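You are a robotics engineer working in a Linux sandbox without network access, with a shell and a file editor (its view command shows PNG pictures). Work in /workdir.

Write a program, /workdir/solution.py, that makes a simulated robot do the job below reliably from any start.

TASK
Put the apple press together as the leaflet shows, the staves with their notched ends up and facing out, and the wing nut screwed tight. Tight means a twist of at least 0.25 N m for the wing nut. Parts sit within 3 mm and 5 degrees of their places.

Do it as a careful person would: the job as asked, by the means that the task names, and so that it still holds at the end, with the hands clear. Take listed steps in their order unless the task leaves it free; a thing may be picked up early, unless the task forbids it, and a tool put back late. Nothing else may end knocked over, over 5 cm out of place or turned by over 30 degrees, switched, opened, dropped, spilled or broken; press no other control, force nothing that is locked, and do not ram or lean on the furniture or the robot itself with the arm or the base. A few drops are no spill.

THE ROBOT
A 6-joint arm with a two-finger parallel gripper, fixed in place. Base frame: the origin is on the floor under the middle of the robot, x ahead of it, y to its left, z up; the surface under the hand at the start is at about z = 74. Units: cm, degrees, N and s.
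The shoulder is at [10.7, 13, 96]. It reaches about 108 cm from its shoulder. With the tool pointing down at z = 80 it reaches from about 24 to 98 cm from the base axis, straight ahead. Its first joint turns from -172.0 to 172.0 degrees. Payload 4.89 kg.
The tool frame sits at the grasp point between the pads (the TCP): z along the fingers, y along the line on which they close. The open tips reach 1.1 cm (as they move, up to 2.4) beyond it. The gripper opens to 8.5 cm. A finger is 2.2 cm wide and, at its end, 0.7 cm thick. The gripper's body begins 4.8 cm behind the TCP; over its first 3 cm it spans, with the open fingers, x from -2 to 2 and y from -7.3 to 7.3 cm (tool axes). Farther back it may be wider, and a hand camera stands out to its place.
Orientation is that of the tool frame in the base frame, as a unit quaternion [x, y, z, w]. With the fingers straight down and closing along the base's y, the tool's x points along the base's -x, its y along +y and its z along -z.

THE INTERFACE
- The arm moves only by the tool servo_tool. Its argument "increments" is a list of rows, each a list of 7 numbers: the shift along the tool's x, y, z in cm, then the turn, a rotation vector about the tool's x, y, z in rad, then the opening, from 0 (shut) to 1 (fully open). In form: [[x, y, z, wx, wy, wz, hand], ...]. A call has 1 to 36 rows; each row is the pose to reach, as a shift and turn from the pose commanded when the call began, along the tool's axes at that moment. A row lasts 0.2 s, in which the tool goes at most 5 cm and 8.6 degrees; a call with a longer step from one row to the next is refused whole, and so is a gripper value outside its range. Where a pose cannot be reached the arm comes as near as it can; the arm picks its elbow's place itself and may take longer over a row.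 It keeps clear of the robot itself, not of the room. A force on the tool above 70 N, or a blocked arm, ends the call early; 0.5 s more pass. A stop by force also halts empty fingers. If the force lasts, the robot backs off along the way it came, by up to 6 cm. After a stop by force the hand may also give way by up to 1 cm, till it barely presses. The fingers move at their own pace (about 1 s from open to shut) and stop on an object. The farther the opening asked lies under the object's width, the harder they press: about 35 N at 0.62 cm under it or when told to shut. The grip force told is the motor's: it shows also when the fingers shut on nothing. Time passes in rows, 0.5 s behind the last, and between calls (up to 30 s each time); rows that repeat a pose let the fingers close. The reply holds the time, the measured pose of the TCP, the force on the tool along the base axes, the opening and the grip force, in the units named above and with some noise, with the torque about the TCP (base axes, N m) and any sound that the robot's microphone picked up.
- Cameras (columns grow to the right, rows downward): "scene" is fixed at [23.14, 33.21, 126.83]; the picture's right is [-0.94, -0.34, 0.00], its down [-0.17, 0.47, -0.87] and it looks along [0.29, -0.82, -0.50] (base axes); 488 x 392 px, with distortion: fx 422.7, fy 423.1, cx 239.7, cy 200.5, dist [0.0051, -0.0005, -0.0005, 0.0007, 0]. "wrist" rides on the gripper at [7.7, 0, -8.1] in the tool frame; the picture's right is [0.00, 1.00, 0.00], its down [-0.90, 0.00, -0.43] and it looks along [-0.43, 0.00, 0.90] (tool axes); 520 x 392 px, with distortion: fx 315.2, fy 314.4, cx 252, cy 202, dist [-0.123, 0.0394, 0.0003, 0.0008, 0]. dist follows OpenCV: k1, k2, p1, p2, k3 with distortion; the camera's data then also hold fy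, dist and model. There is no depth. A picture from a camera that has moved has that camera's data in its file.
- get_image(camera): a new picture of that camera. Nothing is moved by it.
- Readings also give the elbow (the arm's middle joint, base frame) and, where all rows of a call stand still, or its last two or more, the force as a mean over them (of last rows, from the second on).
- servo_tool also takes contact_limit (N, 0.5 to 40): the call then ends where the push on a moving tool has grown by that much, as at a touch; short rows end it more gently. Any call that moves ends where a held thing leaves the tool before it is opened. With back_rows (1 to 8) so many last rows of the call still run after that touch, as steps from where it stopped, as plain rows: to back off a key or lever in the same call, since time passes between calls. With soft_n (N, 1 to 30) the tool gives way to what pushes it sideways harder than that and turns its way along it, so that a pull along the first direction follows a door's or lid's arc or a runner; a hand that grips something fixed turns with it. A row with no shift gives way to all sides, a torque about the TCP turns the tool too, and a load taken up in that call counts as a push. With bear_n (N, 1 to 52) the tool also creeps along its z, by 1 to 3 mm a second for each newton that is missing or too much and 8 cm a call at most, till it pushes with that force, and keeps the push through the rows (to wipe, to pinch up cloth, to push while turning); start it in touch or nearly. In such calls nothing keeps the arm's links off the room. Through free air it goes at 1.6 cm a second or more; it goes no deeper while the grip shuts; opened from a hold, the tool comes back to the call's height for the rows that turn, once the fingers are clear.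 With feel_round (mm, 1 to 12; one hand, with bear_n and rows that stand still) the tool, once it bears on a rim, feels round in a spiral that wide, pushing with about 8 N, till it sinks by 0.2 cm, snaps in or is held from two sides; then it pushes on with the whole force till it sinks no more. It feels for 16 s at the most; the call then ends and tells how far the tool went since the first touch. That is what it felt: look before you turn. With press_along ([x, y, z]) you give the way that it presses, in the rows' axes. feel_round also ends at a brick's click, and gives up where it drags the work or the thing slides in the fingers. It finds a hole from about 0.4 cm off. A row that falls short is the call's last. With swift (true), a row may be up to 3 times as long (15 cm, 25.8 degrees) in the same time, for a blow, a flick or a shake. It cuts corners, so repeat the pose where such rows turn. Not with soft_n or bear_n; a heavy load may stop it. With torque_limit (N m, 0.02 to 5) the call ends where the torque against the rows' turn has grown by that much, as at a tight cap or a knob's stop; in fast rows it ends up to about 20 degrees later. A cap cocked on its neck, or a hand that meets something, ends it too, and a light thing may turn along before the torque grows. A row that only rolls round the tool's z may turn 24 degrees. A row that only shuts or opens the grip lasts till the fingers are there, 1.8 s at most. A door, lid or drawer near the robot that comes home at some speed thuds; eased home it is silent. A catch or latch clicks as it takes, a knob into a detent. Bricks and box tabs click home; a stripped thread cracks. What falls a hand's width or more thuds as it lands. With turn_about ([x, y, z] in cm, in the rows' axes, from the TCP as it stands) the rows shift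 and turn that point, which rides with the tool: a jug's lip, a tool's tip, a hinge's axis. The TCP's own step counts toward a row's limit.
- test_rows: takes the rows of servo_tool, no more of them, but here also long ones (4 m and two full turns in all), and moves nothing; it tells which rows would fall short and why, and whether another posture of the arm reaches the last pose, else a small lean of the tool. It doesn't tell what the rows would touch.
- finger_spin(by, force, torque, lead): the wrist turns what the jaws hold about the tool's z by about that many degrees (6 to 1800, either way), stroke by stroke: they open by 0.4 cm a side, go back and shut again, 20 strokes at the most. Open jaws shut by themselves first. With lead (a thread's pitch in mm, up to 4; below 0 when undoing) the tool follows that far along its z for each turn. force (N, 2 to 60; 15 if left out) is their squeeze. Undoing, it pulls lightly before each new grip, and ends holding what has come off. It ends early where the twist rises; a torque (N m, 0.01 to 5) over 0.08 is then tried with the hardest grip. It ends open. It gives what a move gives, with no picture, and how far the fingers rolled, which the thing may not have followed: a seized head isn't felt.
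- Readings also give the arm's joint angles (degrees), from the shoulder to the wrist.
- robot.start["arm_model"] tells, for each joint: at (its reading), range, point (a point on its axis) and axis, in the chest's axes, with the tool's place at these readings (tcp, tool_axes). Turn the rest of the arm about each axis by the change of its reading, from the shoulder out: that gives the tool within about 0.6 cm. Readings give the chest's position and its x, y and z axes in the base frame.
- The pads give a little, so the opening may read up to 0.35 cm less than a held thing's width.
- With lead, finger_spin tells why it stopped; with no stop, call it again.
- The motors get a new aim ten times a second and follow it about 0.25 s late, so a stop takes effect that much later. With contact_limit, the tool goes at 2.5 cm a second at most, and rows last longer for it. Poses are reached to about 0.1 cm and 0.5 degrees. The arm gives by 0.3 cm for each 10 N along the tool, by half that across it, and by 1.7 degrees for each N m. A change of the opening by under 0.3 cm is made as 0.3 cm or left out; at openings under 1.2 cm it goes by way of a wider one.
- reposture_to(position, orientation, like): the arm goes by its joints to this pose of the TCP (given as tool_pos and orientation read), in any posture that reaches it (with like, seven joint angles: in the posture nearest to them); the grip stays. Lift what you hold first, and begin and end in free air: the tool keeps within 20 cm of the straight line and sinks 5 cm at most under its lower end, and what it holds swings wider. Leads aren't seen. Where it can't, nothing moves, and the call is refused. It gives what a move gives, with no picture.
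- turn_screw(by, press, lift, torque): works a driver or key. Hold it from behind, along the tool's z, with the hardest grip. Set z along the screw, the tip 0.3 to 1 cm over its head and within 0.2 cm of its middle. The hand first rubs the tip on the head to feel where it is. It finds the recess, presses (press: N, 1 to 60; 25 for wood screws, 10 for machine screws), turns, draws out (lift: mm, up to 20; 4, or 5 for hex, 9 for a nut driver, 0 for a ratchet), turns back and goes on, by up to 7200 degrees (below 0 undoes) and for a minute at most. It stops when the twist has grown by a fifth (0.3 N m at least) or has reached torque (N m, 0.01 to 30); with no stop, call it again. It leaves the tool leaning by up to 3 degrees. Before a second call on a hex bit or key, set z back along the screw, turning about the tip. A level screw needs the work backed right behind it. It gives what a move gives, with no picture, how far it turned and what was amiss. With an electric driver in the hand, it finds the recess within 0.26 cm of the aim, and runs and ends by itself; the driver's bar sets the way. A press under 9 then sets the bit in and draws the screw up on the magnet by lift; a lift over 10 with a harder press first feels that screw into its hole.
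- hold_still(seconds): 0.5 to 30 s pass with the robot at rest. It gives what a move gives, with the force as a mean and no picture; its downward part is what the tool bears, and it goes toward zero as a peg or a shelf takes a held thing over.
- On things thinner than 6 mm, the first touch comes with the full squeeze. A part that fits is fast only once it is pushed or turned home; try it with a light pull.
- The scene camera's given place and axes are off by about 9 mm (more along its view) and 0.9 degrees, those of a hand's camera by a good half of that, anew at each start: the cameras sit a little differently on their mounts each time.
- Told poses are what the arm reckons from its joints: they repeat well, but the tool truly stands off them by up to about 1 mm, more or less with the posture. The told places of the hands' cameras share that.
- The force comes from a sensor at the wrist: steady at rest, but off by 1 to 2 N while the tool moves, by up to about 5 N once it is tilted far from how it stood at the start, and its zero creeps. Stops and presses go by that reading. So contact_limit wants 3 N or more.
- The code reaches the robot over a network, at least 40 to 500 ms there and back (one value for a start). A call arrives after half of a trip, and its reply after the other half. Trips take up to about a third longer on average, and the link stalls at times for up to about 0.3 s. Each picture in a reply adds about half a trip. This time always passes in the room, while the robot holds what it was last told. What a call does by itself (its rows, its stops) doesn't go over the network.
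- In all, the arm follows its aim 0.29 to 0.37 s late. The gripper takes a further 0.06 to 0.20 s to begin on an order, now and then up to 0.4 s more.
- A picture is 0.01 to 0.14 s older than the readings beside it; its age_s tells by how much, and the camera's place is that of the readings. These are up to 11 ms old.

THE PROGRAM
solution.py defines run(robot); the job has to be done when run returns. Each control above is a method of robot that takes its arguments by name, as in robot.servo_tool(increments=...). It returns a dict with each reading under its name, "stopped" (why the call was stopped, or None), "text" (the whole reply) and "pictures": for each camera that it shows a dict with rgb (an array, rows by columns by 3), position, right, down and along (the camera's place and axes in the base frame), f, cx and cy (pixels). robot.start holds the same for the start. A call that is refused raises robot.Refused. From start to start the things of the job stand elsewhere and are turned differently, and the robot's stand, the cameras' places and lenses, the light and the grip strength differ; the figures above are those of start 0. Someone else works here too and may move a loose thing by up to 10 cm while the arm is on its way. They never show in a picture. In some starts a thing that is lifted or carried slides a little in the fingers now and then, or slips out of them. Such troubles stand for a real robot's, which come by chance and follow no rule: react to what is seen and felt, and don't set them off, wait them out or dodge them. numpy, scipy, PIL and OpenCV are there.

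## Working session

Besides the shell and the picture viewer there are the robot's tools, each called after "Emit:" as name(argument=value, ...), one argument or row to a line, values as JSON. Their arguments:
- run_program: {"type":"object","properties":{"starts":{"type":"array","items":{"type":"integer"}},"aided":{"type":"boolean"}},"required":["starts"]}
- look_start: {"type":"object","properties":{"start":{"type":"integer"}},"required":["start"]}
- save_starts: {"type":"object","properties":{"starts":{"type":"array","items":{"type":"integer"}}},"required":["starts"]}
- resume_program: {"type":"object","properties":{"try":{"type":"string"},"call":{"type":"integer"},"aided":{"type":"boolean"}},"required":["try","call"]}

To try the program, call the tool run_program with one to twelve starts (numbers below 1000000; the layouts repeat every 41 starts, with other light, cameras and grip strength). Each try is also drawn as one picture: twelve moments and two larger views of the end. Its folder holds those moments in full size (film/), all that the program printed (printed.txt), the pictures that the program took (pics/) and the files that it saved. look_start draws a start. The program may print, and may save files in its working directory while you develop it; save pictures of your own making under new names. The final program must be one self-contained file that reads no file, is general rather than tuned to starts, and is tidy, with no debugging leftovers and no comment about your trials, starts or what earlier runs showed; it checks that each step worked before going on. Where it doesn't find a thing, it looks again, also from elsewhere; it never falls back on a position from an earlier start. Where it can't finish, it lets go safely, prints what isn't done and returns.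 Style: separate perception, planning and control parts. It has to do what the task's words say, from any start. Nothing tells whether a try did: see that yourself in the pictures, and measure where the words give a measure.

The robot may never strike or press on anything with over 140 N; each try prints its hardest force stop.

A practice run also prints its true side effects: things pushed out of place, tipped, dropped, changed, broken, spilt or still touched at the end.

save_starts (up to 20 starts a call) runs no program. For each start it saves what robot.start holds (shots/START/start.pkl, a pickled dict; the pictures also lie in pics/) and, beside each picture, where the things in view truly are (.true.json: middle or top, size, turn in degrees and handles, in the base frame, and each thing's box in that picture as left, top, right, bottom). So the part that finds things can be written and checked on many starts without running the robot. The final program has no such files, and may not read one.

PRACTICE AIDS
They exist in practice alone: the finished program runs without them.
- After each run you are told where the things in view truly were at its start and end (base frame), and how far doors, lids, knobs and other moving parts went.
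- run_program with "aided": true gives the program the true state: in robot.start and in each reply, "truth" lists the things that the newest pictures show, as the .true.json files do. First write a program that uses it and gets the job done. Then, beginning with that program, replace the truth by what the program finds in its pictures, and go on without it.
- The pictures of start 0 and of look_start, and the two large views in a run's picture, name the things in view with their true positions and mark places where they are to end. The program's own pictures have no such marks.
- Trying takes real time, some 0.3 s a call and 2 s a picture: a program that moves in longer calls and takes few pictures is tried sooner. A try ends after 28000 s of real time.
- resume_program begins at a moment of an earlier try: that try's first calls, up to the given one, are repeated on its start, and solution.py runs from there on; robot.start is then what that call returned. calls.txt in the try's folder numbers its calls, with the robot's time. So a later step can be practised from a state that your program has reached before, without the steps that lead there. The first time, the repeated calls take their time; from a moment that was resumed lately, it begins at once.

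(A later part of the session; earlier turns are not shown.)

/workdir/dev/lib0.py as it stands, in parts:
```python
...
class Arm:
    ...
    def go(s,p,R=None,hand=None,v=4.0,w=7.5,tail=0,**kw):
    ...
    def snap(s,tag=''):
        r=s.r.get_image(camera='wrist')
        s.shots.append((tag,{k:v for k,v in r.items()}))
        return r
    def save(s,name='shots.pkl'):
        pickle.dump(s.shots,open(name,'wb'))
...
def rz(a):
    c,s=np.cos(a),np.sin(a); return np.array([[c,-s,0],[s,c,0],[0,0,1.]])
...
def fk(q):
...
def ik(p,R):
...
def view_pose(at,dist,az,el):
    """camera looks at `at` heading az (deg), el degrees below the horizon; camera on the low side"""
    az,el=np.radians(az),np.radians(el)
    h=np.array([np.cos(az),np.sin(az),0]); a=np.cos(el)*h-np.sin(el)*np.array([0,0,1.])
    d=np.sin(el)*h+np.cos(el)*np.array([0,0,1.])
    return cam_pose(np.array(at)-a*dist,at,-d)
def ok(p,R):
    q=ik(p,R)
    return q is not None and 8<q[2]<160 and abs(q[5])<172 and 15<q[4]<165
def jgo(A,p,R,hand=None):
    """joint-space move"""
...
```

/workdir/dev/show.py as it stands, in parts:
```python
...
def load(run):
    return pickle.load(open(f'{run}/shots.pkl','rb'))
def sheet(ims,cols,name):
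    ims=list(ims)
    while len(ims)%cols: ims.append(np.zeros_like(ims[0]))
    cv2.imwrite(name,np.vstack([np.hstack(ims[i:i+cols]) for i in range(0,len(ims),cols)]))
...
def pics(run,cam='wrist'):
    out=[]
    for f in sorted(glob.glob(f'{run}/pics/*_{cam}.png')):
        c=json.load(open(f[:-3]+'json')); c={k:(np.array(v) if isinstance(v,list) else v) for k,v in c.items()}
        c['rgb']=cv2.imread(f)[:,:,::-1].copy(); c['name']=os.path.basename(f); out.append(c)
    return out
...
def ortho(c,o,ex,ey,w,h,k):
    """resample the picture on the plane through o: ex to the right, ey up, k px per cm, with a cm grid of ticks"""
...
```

View /workdir/v/a.png

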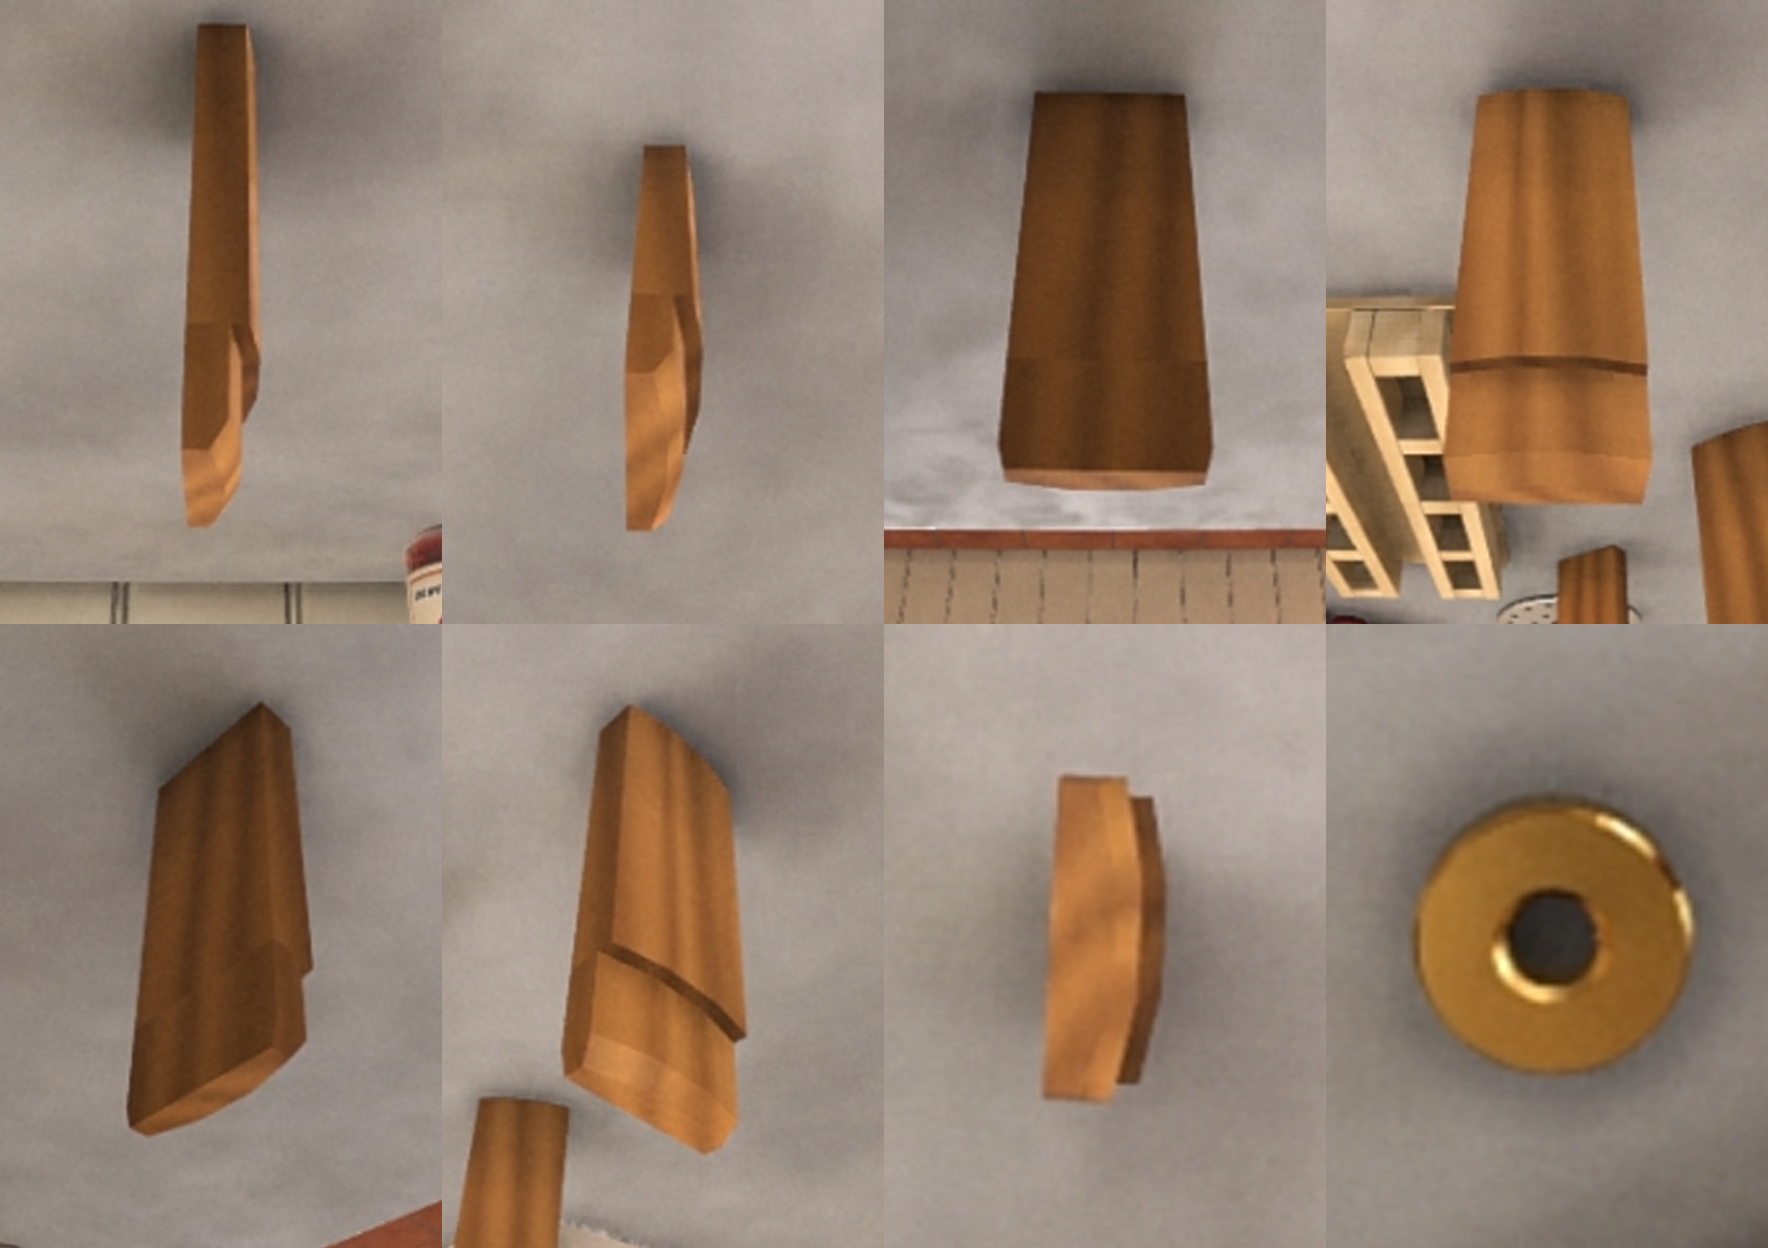

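View /workdir/v/b.png

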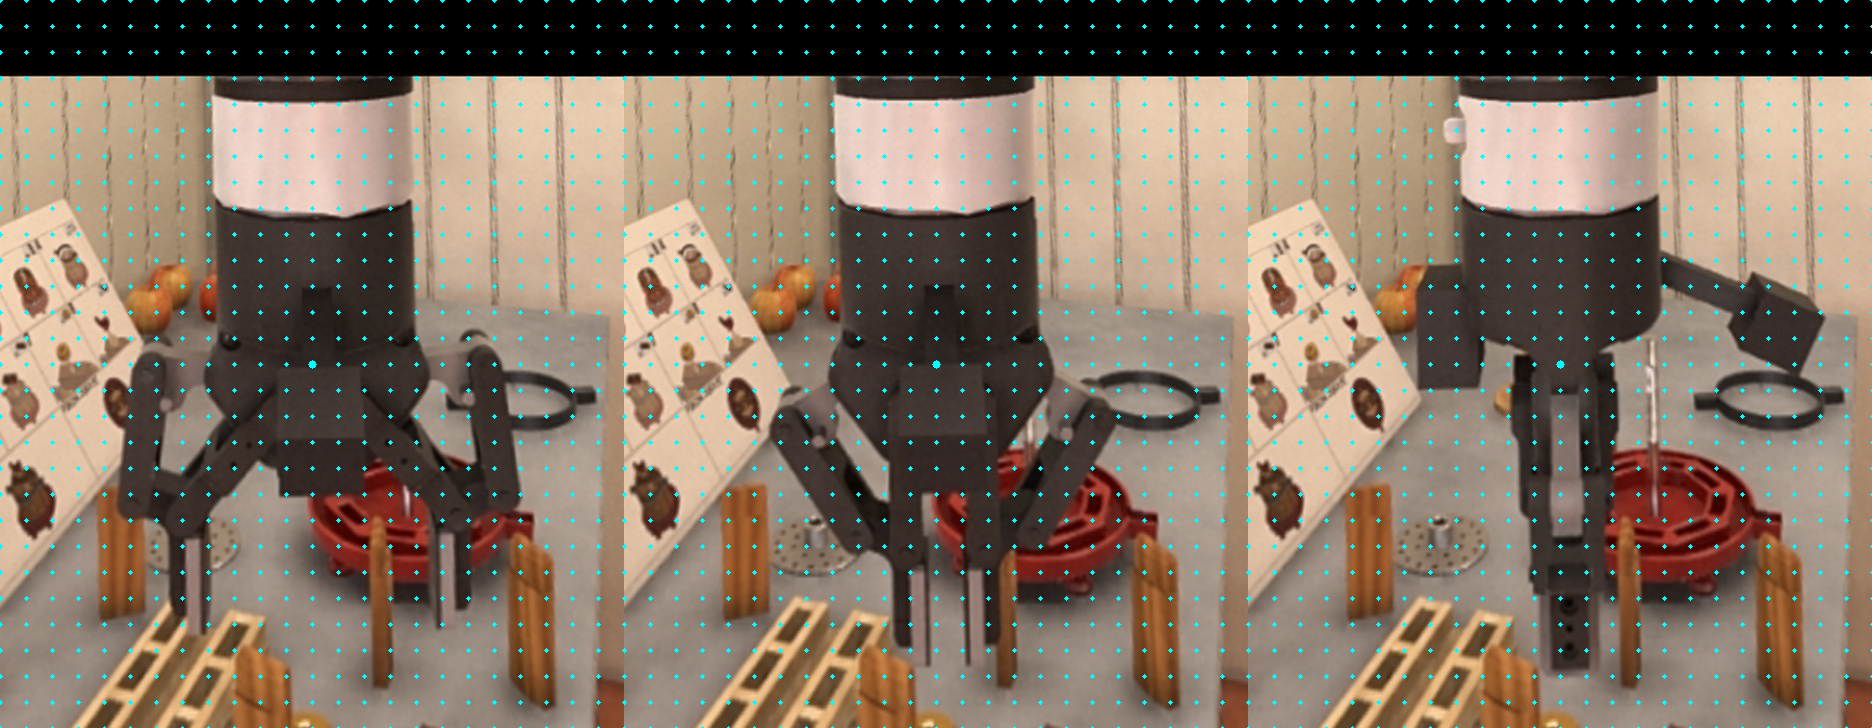

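```bash
cd /workdir; python3 - <<'E'
import sys; sys.path.insert(0,'dev')
from show import *
from lib0 import *
P=pics('runs/005_start7')[1:]
R=rz(np.radians(-82))
L=[ortho(P[i],[53.4,-42.1,z],R[:,0],R[:,1],24,24,38) for i,z in ((6,78),(3,78))]
sheet(L,2,'v/a.png')
E
```

```text
(no output)
```

View /workdir/v/a.png

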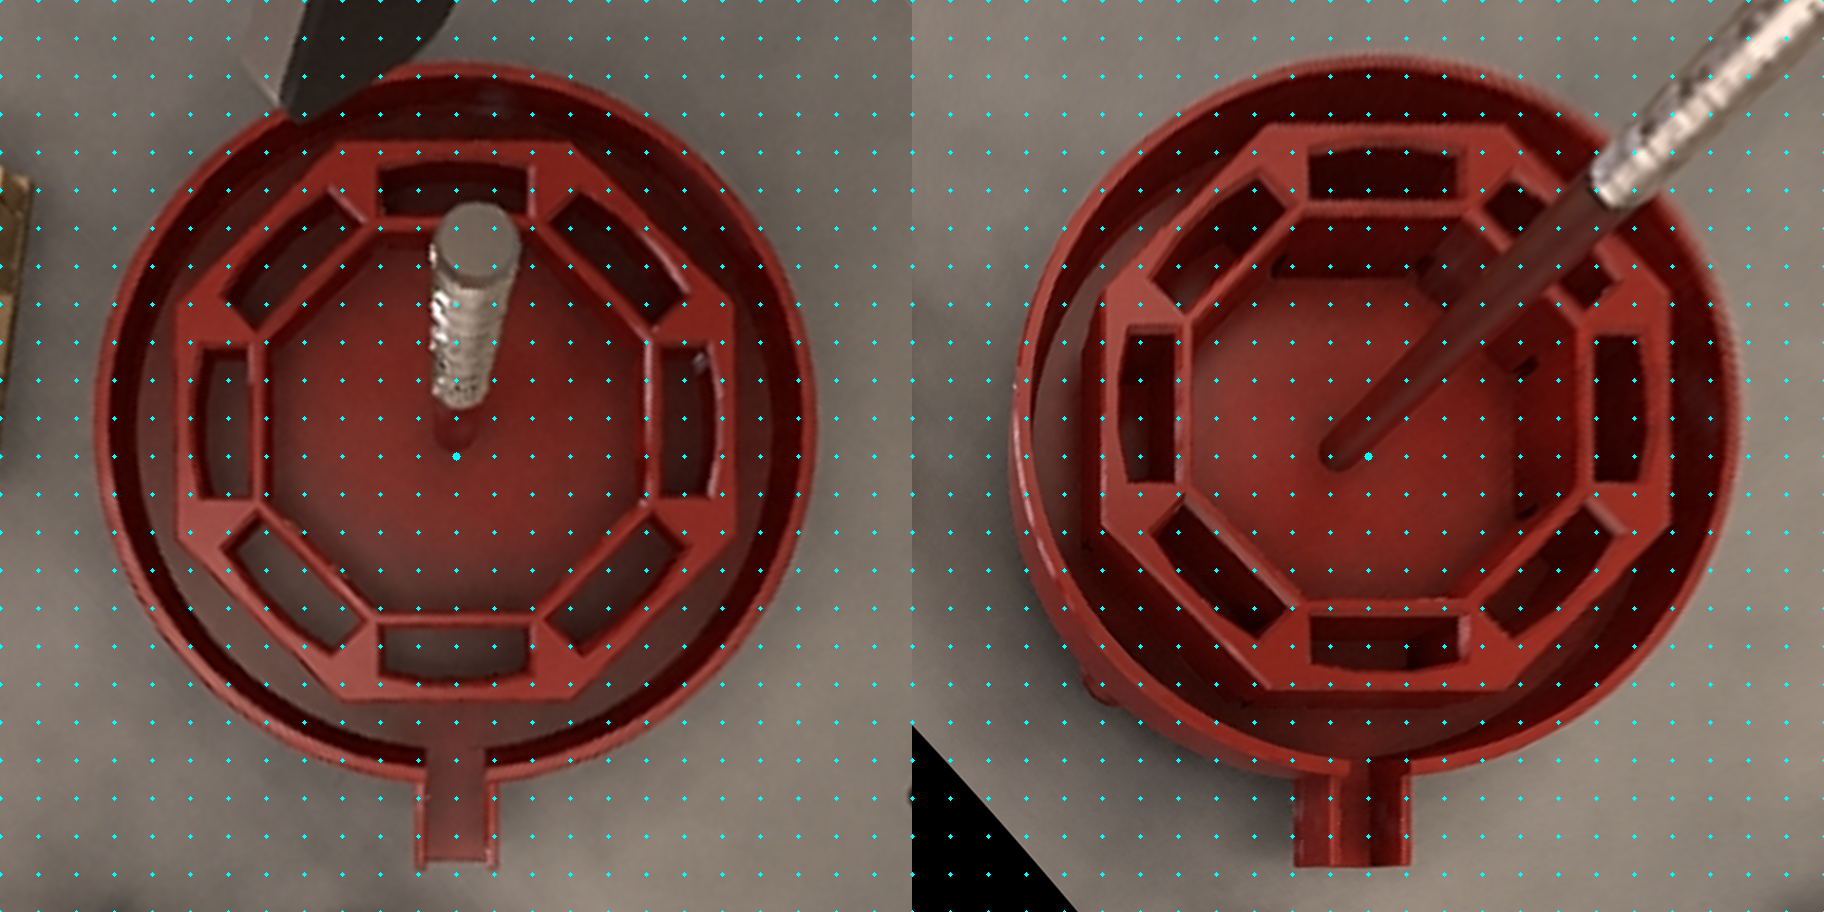

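```bash
cd /workdir
python3 - <<'E'
import sys,json,pickle; sys.path.insert(0,'dev')
import numpy as np
for s in range(40):
    d=pickle.load(open(f'shots/{s}/start.pkl','rb')); c=d['pictures']['scene']
    t=json.load(open(f'shots/{s}/pics/000_scene.true.json'))['things']
    g=c['position']+c['along']*(80-c['position'][2])/c['along'][2]
    P=np.array([o['centre'][:2] for o in t])-[6,0]; a0=np.arctan2(g[1],g[0]-6)
    a=np.degrees(np.arctan2(P[:,1],P[:,0])-a0); 
    h=[o for o in t if o['name']=='stave holder']
    ex=''
    if h:
        y=np.radians(h[0]['yaw']); R=np.array([[np.cos(y),np.sin(y)],[-np.sin(y),np.cos(y)]])
        Q=(P+[6,0]-h[0]['centre'][:2])@R.T; ex=f"base {Q[0].round()} x {Q[:,0].min():.0f}..{Q[:,0].max():.0f} y {Q[:,1].min():.0f}..{Q[:,1].max():.0f} robot {(R@(-np.array(h[0]['centre'][:2]))).round()}"
    print(s,'aim r %.0f az %.0f'%(np.hypot(g[0]-6,g[1]),np.degrees(a0)),'rel az %.0f..%.0f'%(a.min(),a.max()),'base %.0f'%a[0],ex)
E
```

```text
0 aim r 62 az -44 rel az -25..39 base -10 base [ 28. -13.] x -18..60 y -25..15 robot [-23. -56.]
1 aim r 92 az -34 rel az -21..45 base 6 
2 aim r 65 az 7 rel az -24..30 base -10 base [27. -6.] x -22..52 y -26..20 robot [-33. -61.]
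3 aim r 56 az -42 rel az -22..47 base -11 base [ 28. -16.] x -22..54 y -25..12 robot [-18. -56.]
4 aim r 68 az 59 rel az -25..36 base 1 base [28. -6.] x -11..67 y -22..20 robot [-13. -66.]
5 aim r 84 az -48 rel az -29..31 base -7 
6 aim r 71 az -47 rel az -17..52 base 4 
7 aim r 72 az -30 rel az -32..31 base -11 base [24. -3.] x -19..72 y -25..23 robot [-18. -56.]
8 aim r 62 az -33 rel az -32..37 base -11 
9 aim r 89 az 22 rel az -22..40 base -2 
10 aim r 59 az -79 rel az -23..32 base 0 
11 aim r 67 az -33 rel az -22..36 base -3 
12 aim r 66 az -16 rel az -26..39 base 2 base [26. -1.] x -22..63 y -24..20 robot [  7. -81.]
13 aim r 78 az -54 rel az -29..34 base -4 base [25. -0.] x -22..60 y -24..17 robot [ 12. -76.]
14 aim r 72 az 65 rel az -28..37 base -5 
15 aim r 59 az -4 rel az -17..60 base 6 
16 aim r 65 az 54 rel az -36..35 base -5 
17 aim r 75 az -23 rel az -30..37 base -5 
18 aim r 56 az -34 rel az -25..48 base 4 base [28.  3.] x -18..62 y -26..13 robot [ -8. -66.]
19 aim r 65 az -28 rel az -30..42 base -4 base [27. -6.] x -16..65 y -21..20 robot [ -3. -61.]
20 aim r 67 az 10 rel az -24..39 base -1 base [28. -6.] x -11..62 y -21..14 robot [-13. -61.]
21 aim r 86 az 11 rel az -30..24 base -6 
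22 aim r 78 az 37 rel az -33..35 base -2 base [28. -4.] x -16..67 y -22..14 robot [ 12. -76.]
23 aim r 67 az -36 rel az -28..54 base -3 base [30. -4.] x -18..66 y -22..12 robot [ -8. -56.]
24 aim r 54 az 50 rel az -24..44 base -1 
25 aim r 49 az 66 rel az -26..47 base -0 base [25. -1.] x -19..65 y -23..14 robot [ -8. -61.]
26 aim r 72 az -28 rel az -28..30 base -6 
27 aim r 68 az -5 rel az -38..33 base -8 base [ 26. -13.] x -18..62 y -20..17 robot [ 12. -76.]
28 aim r 75 az -73 rel az -28..32 base 1 
29 aim r 83 az -53 rel az -29..48 base -1 
30 aim r 71 az 20 rel az -39..26 base -28 base [ 32. -20.] x -20..62 y -24..17 robot [-23. -61.]
31 aim r 61 az -40 rel az -22..46 base -7 base [ 27. -12.] x -18..68 y -21..22 robot [-13. -56.]
32 aim r 58 az 1 rel az -24..45 base 1 base [26. -4.] x -14..66 y -24..12 robot [-18. -51.]
33 aim r 74 az 26 rel az -33..40 base -17 base [ 30. -19.] x -23..63 y -23..20 robot [ -8. -71.]
34 aim r 79 az -14 rel az -39..31 base -14 
35 aim r 100 az 11 rel az -17..49 base 7 base [25. -7.] x -17..58 y -26..17 robot [ -8. -66.]
36 aim r 68 az -56 rel az -39..33 base -5 base [22. -1.] x -23..69 y -22..17 robot [  7. -71.]
37 aim r 79 az 52 rel az -27..32 base -1 
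38 aim r 69 az 31 rel az -28..36 base -4 base [25.  5.] x -18..60 y -22..20 robot [ -3. -71.]
39 aim r 78 az -60 rel az -40..28 base -16 base [31.  4.] x -23..71 y -22..10 robot [ -3. -66.]
```

```bash
cd /workdir; cp dev/lib0.py solution.py; cat >> solution.py <<'E'
def run(robot):
    A=Arm(robot)
    sc=robot.start['pictures']['scene']
    g=sc['position']+sc['along']*(80-sc['position'][2])/sc['along'][2]
    a0=np.degrees(np.arctan2(g[1],g[0]-6))
    A.go([*A.p[:2],114])
    def shot(tag,p,R):
        if not ok(p,R): print('skip',tag,ik(p,R)); return
        jgo(A,p,R); A.go(p,R,tail=1); A.snap(tag)
    def arc(r,z,el,az):
        a=np.radians(a0+az); eye=np.array([6+r*np.cos(a),r*np.sin(a),z]); e=np.radians(el)
        at=eye+40*np.array([np.cos(a)*np.cos(e),np.sin(a)*np.cos(e),-np.sin(e)])
        return view_pose(at,40,a0+az,el)
    inner=[arc(33,124,72,az) for az in (-30,-5,20,45)]
    outer=[arc(60,122,66,az) for az in (38,21,4,-13,-30)]
    for p,R in inner+outer: shot('survey',p,R)
    robot.get_image(camera='scene')
    b=[o for o in robot.start['truth'] if o['name']=='press base'][0]
    c=np.array(b['centre'])+rz(np.radians(b['yaw']))@[0,1.15,-6]
    a=np.degrees(np.arctan2(c[1],c[0]-6))
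    for az,el,d in ((-95,70,33),(0,50,34),(95,70,33)):
        shot('calib',*view_pose(c+[0,0,1],d,a+az,el))
    for t,r in A.shots: r['pictures']['wrist'].pop('rgb')
    A.save()
E
```

```text
(no output)
```

Emit:
run_program(
  starts=[0,10],
  aided=true,
)

```text
start 0: the program ran to its end; ended at 54 s after 38 calls; force stops 0; side effects: none; picture: runs/008_start0/film.png
truly, at the start (base frame, cm): press base middle [42.8, -50.6, 84.0], turned -87.0 degrees; oak stave middle [63.9, -5.3, 79.5], turned 178.0 degrees; oak stave middle [30.9, -35.3, 79.5], turned 139.0 degrees; oak stave middle [71.0, -21.6, 79.5], turned -147.0 degrees; oak stave middle [53.4, -63.9, 79.5], turned 16.0 degrees; oak stave middle [42.0, -34.1, 79.5], turned -80.0 degrees; oak stave middle [65.1, -33.9, 79.5], turned 36.0 degrees; oak stave middle [35.2, -11.9, 79.5], turned 49.0 degrees; oak stave middle [45.7, -18.5, 79.5], turned 165.0 degrees; steel strainer middle [63.6, -44.2, 75.2], turned 86.0 degrees; iron hoop middle [36.7, -83.2, 74.9], turned -157.0 degrees; beech follower middle [65.9, -75.0, 78.6], turned -47.0 degrees; pressing block middle [35.8, -22.8, 75.2], turned -95.0 degrees; brass collar middle [45.4, -25.5, 74.6], turned -110.0 degrees; wing nut middle [48.1, -6.2, 75.2], turned -160.0 degrees; stave holder middle [56.0, -23.0, 75.3], turned -90.0 degrees
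truly, at the end (base frame, cm): press base middle [42.8, -50.6, 84.0], turned -87.0 degrees; oak stave middle [63.9, -5.3, 79.5], turned 178.0 degrees; oak stave middle [30.9, -35.3, 79.5], turned 139.0 degrees; oak stave middle [71.0, -21.6, 79.5], turned -147.0 degrees; oak stave middle [53.4, -63.9, 79.5], turned 16.0 degrees; oak stave middle [42.0, -34.1, 79.5], turned -80.0 degrees; oak stave middle [65.1, -33.9, 79.5], turned 36.0 degrees; oak stave middle [35.2, -11.9, 79.5], turned 49.0 degrees; oak stave middle [45.7, -18.5, 79.5], turned 165.0 degrees; steel strainer middle [63.6, -44.2, 75.2], turned 86.0 degrees; iron hoop middle [36.7, -83.2, 74.9], turned -157.0 degrees; beech follower middle [65.9, -75.0, 78.6], turned -47.0 degrees; pressing block middle [35.8, -22.8, 75.2], turned -95.0 degrees; brass collar middle [45.4, -25.5, 74.6], turned -110.0 degrees; wing nut middle [48.1, -6.2, 75.2], turned -160.0 degrees; stave holder middle [56.0, -23.0, 75.3], turned -90.0 degrees

start 10: the program ran to its end; ended at 51 s after 38 calls; force stops 0; side effects: none; picture: runs/008_start10/film.png
truly, at the start (base frame, cm): press base middle [22.6, -79.9, 84.0], turned -89.0 degrees; oak stave middle [55.6, -55.1, 79.5], turned 87.0 degrees; oak stave middle [64.1, -79.8, 79.5], turned -80.0 degrees; oak stave middle [43.9, -53.7, 79.5], turned -40.0 degrees; oak stave middle [56.3, -68.1, 79.5], turned -23.0 degrees; oak stave middle [35.6, -74.1, 79.5], turned -88.0 degrees; oak stave middle [49.9, -53.9, 79.5], turned 83.0 degrees; oak stave middle [57.2, -86.7, 79.5], turned -65.0 degrees; oak stave middle [44.6, -84.6, 79.5], turned 101.0 degrees; steel strainer middle [3.7, -81.1, 75.2], turned -83.0 degrees; iron hoop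 middle [-4.6, -58.0, 74.9], turned -93.0 degrees; beech follower middle [-12.1, -90.5, 78.6], turned 51.0 degrees; pressing block middle [33.4, -56.5, 75.2], turned -20.0 degrees; brass collar middle [45.4, -60.8, 74.6], turned -20.0 degrees; wing nut middle [63.0, -61.2, 75.2], turned -58.0 degrees
truly, at the end (base frame, cm): press base middle [22.6, -79.9, 84.0], turned -89.0 degrees; oak stave middle [55.6, -55.1, 79.5], turned 87.0 degrees; oak stave middle [64.1, -79.8, 79.5], turned -80.0 degrees; oak stave middle [43.9, -53.7, 79.5], turned -40.0 degrees; oak stave middle [56.3, -68.1, 79.5], turned -23.0 degrees; oak stave middle [35.6, -74.1, 79.5], turned -88.0 degrees; oak stave middle [49.9, -53.9, 79.5], turned 83.0 degrees; oak stave middle [57.2, -86.7, 79.5], turned -65.0 degrees; oak stave middle [44.6, -84.6, 79.5], turned 101.0 degrees; steel strainer middle [3.7, -81.1, 75.2], turned -83.0 degrees; iron hoop middle [-4.6, -58.0, 74.9], turned -93.0 degrees; beech follower middle [-12.1, -90.5, 78.6], turned 51.0 degrees; pressing block middle [33.4, -56.5, 75.2], turned -20.0 degrees; brass collar middle [45.4, -60.8, 74.6], turned -20.0 degrees; wing nut middle [63.0, -61.2, 75.2], turned -58.0 degrees; leaflet middle [20.8, -104.7, 87.3], turned 169.0 degrees
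```

```bash
cd /workdir; python3 - <<'E'
import sys; sys.path.insert(0,'dev')
from show import *
P=pics('runs/008_start10')[1:]
sheet([cv2.resize(p['rgb'][:,:,::-1],None,fx=.8,fy=.8,interpolation=cv2.INTER_AREA) for p in P],4,'v/a.png')
for t,r in load('runs/008_start10'): print(t,[o['name'] for o in r['truth']][15:],end=' ')
E
du -sh runs/008_start10; df -h /workdir | tail -1
```

```text
survey [] survey [] survey [] survey [] survey [] survey ['stave holder'] survey [] survey [] survey [] calib ['leaflet'] calib ['leaflet'] calib ['leaflet'] 7.6M	runs/008_start10
/dev/vda        252G  1.5G   80G   2% /
```

View /workdir/v/a.png

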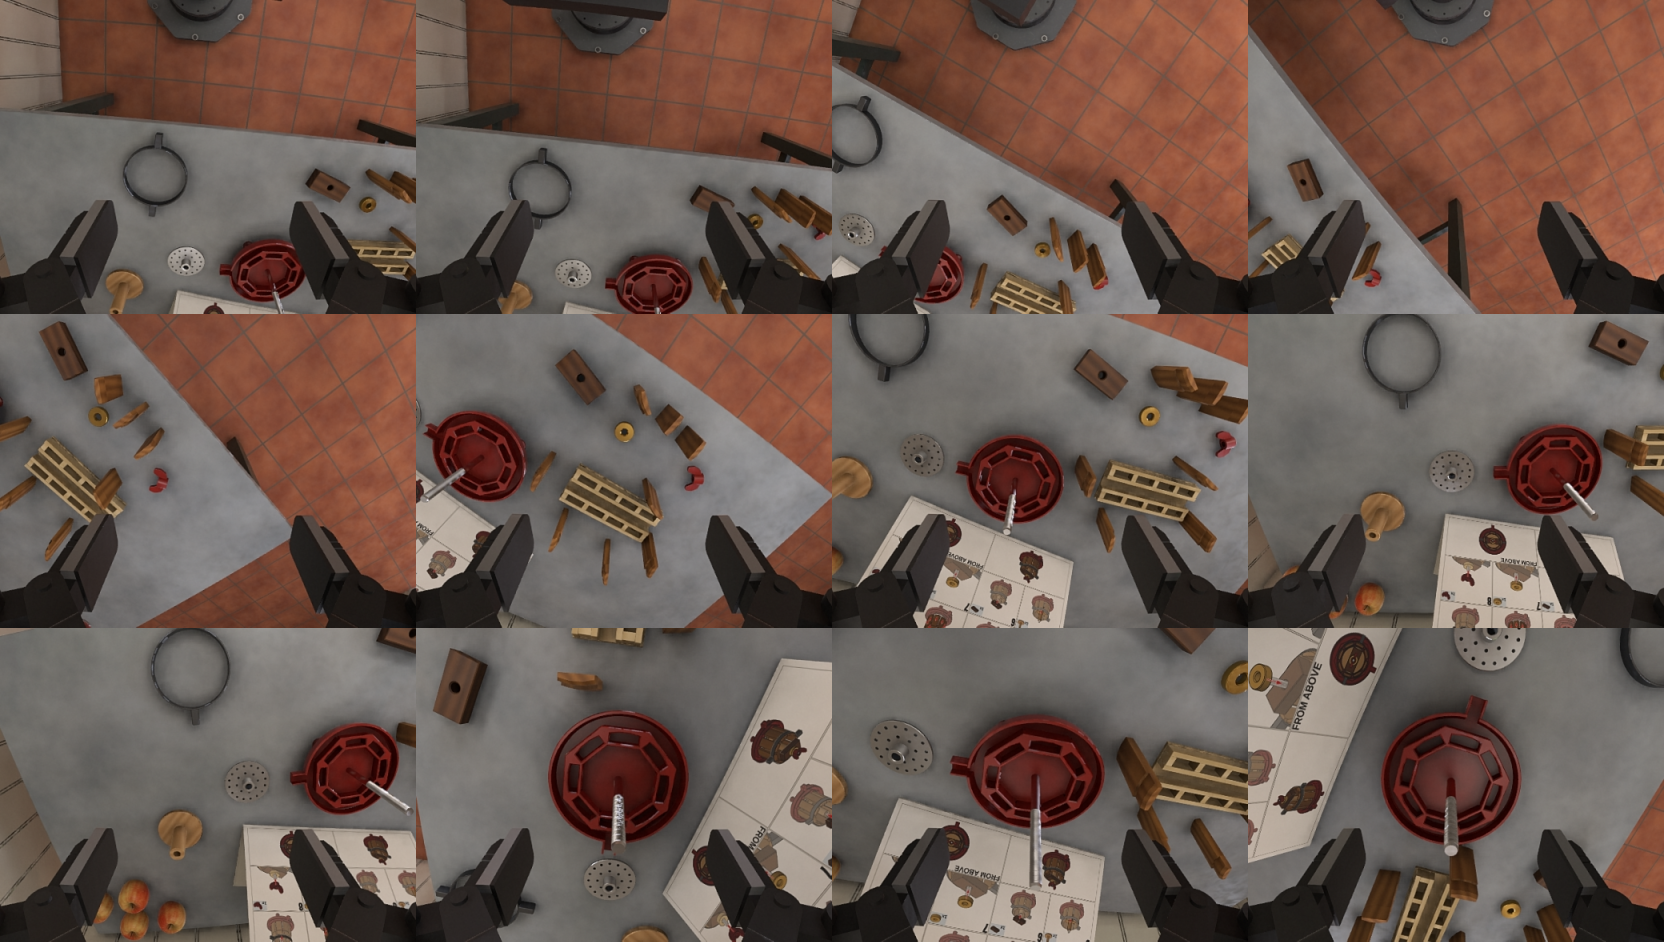

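```bash
cd /workdir; python3 - <<'E'
import sys; sys.path.insert(0,'dev')
from show import *
for p in pics('runs/008_start10'): print(p['name'],p['position'],np.degrees(np.arctan2(p['position'][1],p['position'][0]-6)).round(),p['along'])
E
cat runs/008_start10/calls.txt | head -8; cat runs/008_start10/printed.txt
```

```text
000_wrist.png [ 38.67 -33.27 118.34] -46.0 [ 0.4312  0.0033 -0.9022]
005_wrist.png [  2.66 -35.49 123.78] -95.0 [ 0.0463 -0.3342 -0.9413]
008_wrist.png [  9.61 -32.78 123.97] -84.0 [ 0.0393 -0.3083 -0.9505]
012_wrist.png [ 23.13 -28.21 123.99] -59.0 [ 0.166  -0.2642 -0.95  ]
016_wrist.png [ 33.35 -18.44 124.03] -34.0 [ 0.2612 -0.1655 -0.951 ]
019_wrist.png [ 51.47 -39.12 122.03] -41.0 [ 0.309  -0.267  -0.9128]
023_wrist.png [ 38.05 -50.65 121.97] -58.0 [ 0.2143 -0.3469 -0.9131]
027_wrist.png [ 21.84 -57.91 121.97] -75.0 [ 0.1052 -0.3908 -0.9145]
030_wrist.png [  4.2  -60.01 122.02] -92.0 [-0.0139 -0.4039 -0.9147]
034_wrist.png [ -2.67 -59.24 121.92] -98.0 [-0.0556 -0.4085 -0.9111]
038_wrist.png [ 34.89 -78.36 110.  ] -70.0 [-0.3402 -0.047  -0.9392]
042_wrist.png [ 18.99 -58.5  105.08] -77.0 [ 0.1379 -0.6254 -0.768 ]
046_wrist.png [ 12.96 -83.3  110.04] -85.0 [ 0.3248  0.1041 -0.94  ]
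1 1.1 s servo_tool
2 4.4 s servo_tool
3 5.6 s servo_tool
4 5.8 s get_image
5 7.3 s servo_tool
6 8.7 s servo_tool
7 8.9 s get_image
8 10.8 s servo_tool
```

View /workdir/runs/008_start10/film.png

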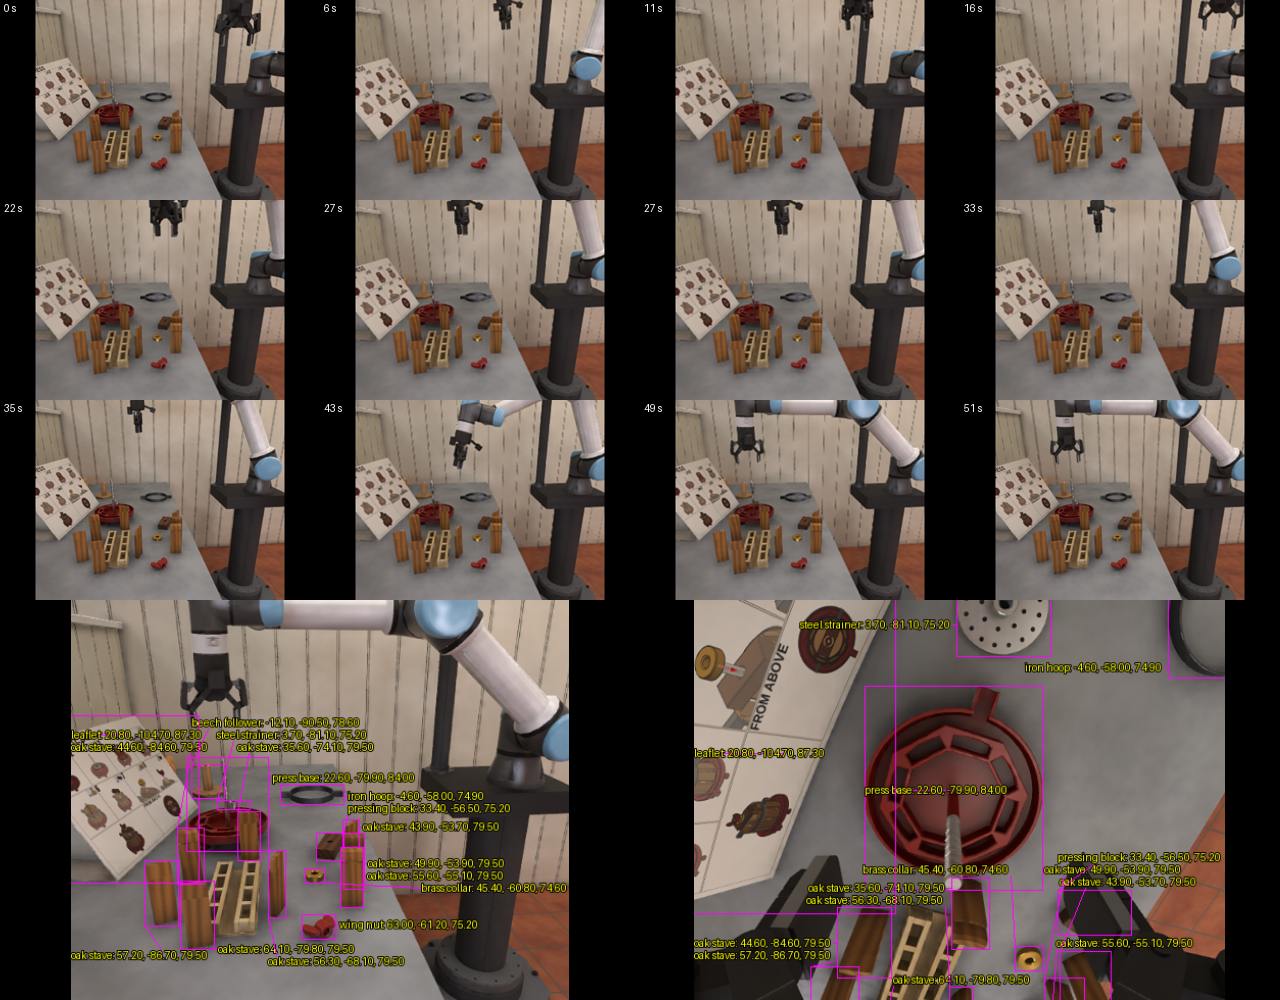

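```bash
cd /workdir; cp solution.py dev/survey_run.py; cp dev/lib0.py solution.py; cat >> solution.py <<'E'
def run(robot):
    np.set_printoptions(precision=3,suppress=True,linewidth=160)
    A=Arm(robot)
    A.go([*A.p[:2],114])
    D=np.diag([-1.,1,-1])
    def test(p,R):
        p0,R0=A.p,A.R
        q0=ik(p0,R0); q1=ik(p,R); P=[fk(q0+(q1-q0)*i/8) for i in range(1,9)]
        rows=[list(R0.T@(a-p0))+list(Rot.from_matrix(R0.T@b).as_rotvec())+[1] for a,b in P]
        r=robot.test_rows(increments=rows); print(p.round(),q1.round(),{k:v for k,v in r.items() if k not in('truth','pictures')})
    for r,az,z in ((40,-109,114),(65,-109,114),(85,-109,85),(22,-20,85),(22,-20,77),(18,-20,85),(60,110,100),(60,130,100)):
        a=np.radians(az); test(np.array([6+r*np.cos(a),r*np.sin(a),z]),rz(a)@D)
    p=np.array([50,-40,105.]); A.go(p,D,tail=1)
    for i in range(4):
        r=robot.servo_tool(increments=[[0,0,0,0,0,0,1]]); print(r['t'],r['tool_pos'],r['orientation'],r['contact_force'],r['opening'])
    for i in range(4):
        r=robot.servo_tool(increments=[[0.03,0,0,0,0,0,1]]*2); print(r['t'],r['tool_pos'],r['orientation'],r['contact_force'],r['opening'])
    for i in range(3):
        r=robot.hold_still(seconds=0.5); print(r['t'],r['tool_pos'],r['orientation'],r['contact_force'],r['opening'])
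    for i in range(2):
        c=robot.get_image(camera='wrist')['pictures']['wrist']; print(c['position'],c['right'],c['along'])
    for i in range(4):
        r=robot.servo_tool(increments=[[(-1)**i*k*3,0,0,0,0,(-1)**i*0*k,1] for k in (1,2,3)]); print(r['t'],r['tool_pos'],r['orientation'],r['contact_force'],r['opening'])
        r=robot.hold_still(seconds=0.5); print('  ',r['t'],r['tool_pos'],r['orientation'],r['contact_force'],r['opening'])
    A.last=r
    A.go([15,-58,100],D,hand=0); A.go([15,-58,77.5],D,tail=2); print(A.last['text'])
    r=robot.servo_tool(increments=[[0,0,0.1*k,0,0,0,0] for k in range(1,25)],contact_limit=4); print(r['text'],r['stopped'])
    r=robot.servo_tool(increments=[[0,0,0,0,0,0,0]]*2); print(r['tool_pos'],r['contact_force'])
    r=robot.servo_tool(increments=[[0,0,-1,0,0,0,0]]*2); print(r['tool_pos'],r['contact_force'])
    r=robot.servo_tool(increments=[[0,0,3,0,0,0,0]],contact_limit=4); print(r['tool_pos'],r['contact_force'],r['stopped'])
    r=robot.servo_tool(increments=[[0,0,-1,0,0,0,0]]*2); print(r['tool_pos'],r['contact_force'])
E
```

```text
(no output)
```

Emit:
run_program(
  starts=[10],
)

```text
start 10: the program ran to its end; ended at 46 s after 38 calls; force stops 0; side effects: none; picture: runs/009_start10/film.png
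truly, at the start (base frame, cm): press base middle [22.6, -79.9, 84.0], turned -89.0 degrees; oak stave middle [55.6, -55.1, 79.5], turned 87.0 degrees; oak stave middle [64.1, -79.8, 79.5], turned -80.0 degrees; oak stave middle [43.9, -53.7, 79.5], turned -40.0 degrees; oak stave middle [56.3, -68.1, 79.5], turned -23.0 degrees; oak stave middle [35.6, -74.1, 79.5], turned -88.0 degrees; oak stave middle [49.9, -53.9, 79.5], turned 83.0 degrees; oak stave middle [57.2, -86.7, 79.5], turned -65.0 degrees; oak stave middle [44.6, -84.6, 79.5], turned 101.0 degrees; steel strainer middle [3.7, -81.1, 75.2], turned -83.0 degrees; iron hoop middle [-4.6, -58.0, 74.9], turned -93.0 degrees; beech follower middle [-12.1, -90.5, 78.6], turned 51.0 degrees; pressing block middle [33.4, -56.5, 75.2], turned -20.0 degrees; brass collar middle [45.4, -60.8, 74.6], turned -20.0 degrees; wing nut middle [63.0, -61.2, 75.2], turned -58.0 degrees
truly, at the end (base frame, cm): press base middle [22.6, -79.9, 84.0], turned -89.0 degrees; oak stave middle [55.6, -55.1, 79.5], turned 87.0 degrees; oak stave middle [64.1, -79.8, 79.5], turned -80.0 degrees; oak stave middle [43.9, -53.7, 79.5], turned -40.0 degrees; oak stave middle [56.3, -68.1, 79.5], turned -23.0 degrees; oak stave middle [35.6, -74.1, 79.5], turned -88.0 degrees; oak stave middle [49.9, -53.9, 79.5], turned 83.0 degrees; oak stave middle [57.2, -86.7, 79.5], turned -65.0 degrees; oak stave middle [44.6, -84.6, 79.5], turned 101.0 degrees; steel strainer middle [3.7, -81.1, 75.2], turned -83.0 degrees; iron hoop middle [-4.6, -58.0, 74.9], turned -93.0 degrees; beech follower middle [-12.1, -90.5, 78.6], turned 51.0 degrees; pressing block middle [33.4, -56.5, 75.2], turned -20.0 degrees; brass collar middle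 [45.4, -60.8, 74.6], turned -20.0 degrees; wing nut middle [63.0, -61.2, 75.2], turned -58.0 degrees; stave holder middle [52.0, -76.0, 75.3], turned -180.0 degrees
.2, 1.0] 8.51
16.4 [49.89, -40.0, 105.02] [-0.001, 1.0, 0.0, 0.001] [0.5, -0.1, 0.6] 8.51
17.7 [49.89, -40.0, 105.02] [-0.001, 1.0, 0.0, 0.001] [0.9, 0.3, 0.9] 8.51
18.9 [49.89, -40.0, 105.02] [-0.001, 1.0, 0.0, 0.001] [0.5, 0.2, 1.0] 8.51
[ 42.15 -40.05 113.02] [-0.004  1.     0.002] [ 0.431  0.003 -0.902]
[ 42.15 -40.05 113.02] [-0.004  1.     0.002] [ 0.431  0.003 -0.902]
21.3 [40.92, -40.06, 105.03] [-0.001, 1.0, 0.0, 0.002] [-0.2, -0.3, 0.2] 8.51
   22.6 [40.94, -40.04, 105.01] [-0.001, 1.0, 0.0, 0.001] [0.0, -0.5, -0.1] 8.51
24.1 [49.93, -40.02, 105.06] [-0.001, 1.0, 0.0, -0.001] [-0.4, -0.6, 1.1] 8.51
   25.4 [49.9, -40.02, 105.03] [-0.001, 1.0, 0.0, 0.001] [-0.4, -0.6, 0.9] 8.51
27.0 [40.86, -40.05, 105.03] [-0.001, 1.0, 0.0, 0.002] [0.0, 0.2, 0.6] 8.51
   28.4 [40.87, -40.03, 105.01] [-0.001, 1.0, 0.0, 0.001] [0.3, -0.2, 0.6] 8.51
29.9 [49.94, -39.96, 105.01] [-0.001, 1.0, 0.0, -0.001] [-0.5, -0.1, 0.5] 8.51
   31.2 [49.92, -39.97, 105.01] [-0.001, 1.0, 0.0, 0.001] [-0.4, -0.2, 0.8] 8.51
t: 36.8
tool_pos: [14.99, -58.0, 77.51]
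orientation: [0.003, 1.0, -0.001, -0.002]
contact_force: [0.0, -0.4, 0.9]
mean force: [-0.09, -1.02, 0.36]
wrist_torque: [0.07, 0.01, -0.01]
opening: 0.0
grip_force: 32.3
joint angles: [-94.3, 31.8, 0.0, 109.1, 140.9, 90.2, -94.0]
elbow: [4.98, -22.39, 132.11]
joints allow a turn about the tool's z of: [270.0, -80.0]
chest position: [0.01, -0.01, 96.0]
chest axes: [[1.0, 0.0, 0.0], [0.0, 1.0, 0.0], [0.0, 0.0, 1.0]]
t: 40.5
tool_pos: [14.98, -58.01, 76.38]
orientation: [0.003, 1.0, 0.0, -0.002]
contact_force: [0.2, -0.6, 1.0]
wrist_torque: [0.06, 0.02, 0.0]
opening: 0.0
grip_force: 31.5
joint angles: [-94.3, 33.1, 0.0, 109.3, 142.4, 90.2, -94.0]
elbow: [4.99, -23.2, 131.58]
joints allow a turn about the tool's z of: [270.0, -80.0]
chest position: [0.01, -0.01, 96.0]
chest axes: [[1.0, 0.0, 0.0], [0.0, 1.0, 0.0], [0.0, 0.0, 1.0]]
stopped in row 15: the force on the tool changed by as much as was asked; the commanded pose now lies on the row's line, as far along as the tool got stopped in row 15: the force on the tool changed by as much as was asked; the commanded pose now lies on the row's line, as far along as the tool got
[14.98, -58.0, 76.39] [0.0, -0.6, 0.8]
[14.99, -57.99, 77.39] [-0.2, -0.6, -0.3]
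[14.98, -58.0, 76.37] [0.5, -0.7, 0.5] stopped in row 1: the force on the tool changed by as much as was asked; the commanded pose now lies on the row's line, as far along as the tool got
[14.97, -58.06, 77.43] [0.2, 0.0, 0.6]
```

```bash
cd /workdir; head -19 runs/009_start10/printed.txt | cut -c1-900
```

```text
[ -7. -38. 114.] [-129.  -16.  104.   88.   90.  -20.] {'stopped': None, 'text': "would fall short: row 6, 7, 8 (row 6: the arm would meet the robot's body; short by 1.1 cm and 2.0 degrees; no clear posture reaches the last pose from here; it does with the tool turned by [27.0, 13.0, 0.0] degrees about the base axes)", 'would fall short': "row 6, 7, 8 (row 6: the arm would meet the robot's body; short by 1.1 cm and 2.0 degrees; no clear posture reaches the last pose from here; it does with the tool turned by [27.0, 13.0, 0.0] degrees about the base axes)"}
[-15. -61. 114.] [-121.   20.   67.   87.   90.  -12.] {'stopped': None, 'text': "would fall short: row 7, 8 (row 7: the arm would meet the robot's body; short by 3.9 cm and 6.0 degrees; no clear posture reaches the last pose from here; it does with the tool turned by [-13.0, 27.0, 0.0] degrees about the base axes)", 'would fall short': "row 7, 8 (row 7: the arm would meet the robot's body; short by 3.9 cm and 6.0 degrees; no clear posture reaches the last pose from here; it does with the tool turned by [-13.0, 27.0, 0.0] degrees about the base axes)"}
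[-22. -80.  85.] [-118.   58.   46.  104.   90.   -9.] {'stopped': None, 'text': 'every row is in reach', 'every row is in reach': ''}
[27. -8. 85.] [-57. -38. 159. 121.  90. -37.] {'stopped': None, 'text': 'every row is in reach', 'every row is in reach': ''}
[27. -8. 77.] [-57.  -8. 168. 160.  90. -37.] {'stopped': None, 'text': "would fall short: row 8 (row 8: the arm would meet the robot's body; short by 6.0 cm and 2.0 degrees; another posture of the arm reaches the last pose)", 'would fall short': "row 8 (row 8: the arm would meet the robot's body; short by 6.0 cm and 2.0 degrees; another posture of the arm reaches the last pose)"}
[23. -6. 85.] [-68. -58. 162. 104.  90. -48.] {'stopped': None, 'text': "would fall short: row 8 (row 8: the arm would meet the robot's body; short by 4.3 cm and 1.0 degrees; no clear posture reaches the last pose from here; it does with the tool turned by [-6.0, 14.0, 0.0] degrees about the base axes)", 'would fall short': "row 8 (row 8: the arm would meet the robot's body; short by 4.3 cm and 1.0 degrees; no clear posture reaches the last pose from here; it does with the tool turned by [-6.0, 14.0, 0.0] degrees about the base axes)"}
[-15.  56. 100.] [ 97.  16.  93. 109.  90. -13.] {'stopped': None, 'text': 'every row is in reach', 'every row is in reach': ''}
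[-33.  46. 100.] [117.  16.  93. 109.  90. -13.] {'stopped': None, 'text': 'every row is in reach', 'every row is in reach': ''}
6.1 [50.0, -40.02, 105.02] [-0.001, 1.0, 0.0, 0.001] [0.6, 0.2, 1.0] 8.51
7.3 [50.0, -40.02, 105.02] [-0.001, 1.0, 0.0, 0.001] [0.6, 0.0, 1.1] 8.51
8.5 [50.0, -40.02, 105.02] [-0.001, 1.0, 0.0, 0.001] [0.7, 0.3, 1.1] 8.51
9.7 [50.0, -40.02, 105.02] [-0.001, 1.0, 0.0, 0.001] [0.7, 0.1, 1.1] 8.51
11.0 [50.0, -40.02, 105.02] [-0.001, 1.0, 0.0, 0.001] [0.6, 0.3, 1.0] 8.51
12.4 [50.0, -40.02, 105.02] [-0.001, 1.0, 0.0, 0.001] [0.7, 0.1, 1.1] 8.51
13.8 [49.89, -40.0, 105.01] [-0.001, 1.0, 0.0, 0.001] [0.7, 0.0, 0.8] 8.51
15.1 [49.89, -40.0, 105.02] [-0.001, 1.0, 0.0, 0.001] [0.5, 0.2, 1.0] 8.51
16.4 [49.89, -40.0, 105.02] [-0.001, 1.0, 0.0, 0.001] [0.5, -0.1, 0.6] 8.51
17.7 [49.89, -40.0, 105.02] [-0.001, 1.0, 0.0, 0.001] [0.9, 0.3, 0.9] 8.51
18.9 [49.89, -40.0, 105.02] [-0.001, 1.0, 0.0, 0.001] [0.5, 0.2, 1.0] 8.51
```

```bash
cd /workdir
python3 - <<'E'
s=open('dev/survey_run.py').read()
s=s.replace("a=np.radians(a0+az); eye","az=max(az,-90-a0); a=np.radians(a0+az); eye")
s=s.replace("for az in (-30,-5,20,45)]","for az in (-22,9,40)]").replace("[arc(60,122,66,az) for az in (38,21,4,-13,-30)]","[arc(r,122,66,az) for r,az in ((56,38),(68,24),(56,10),(68,-4),(56,-18),(68,-30))]")
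open('solution.py','w').write(s); open('dev/survey_run.py','w').write(s)
E
```

```text
(no output)
```

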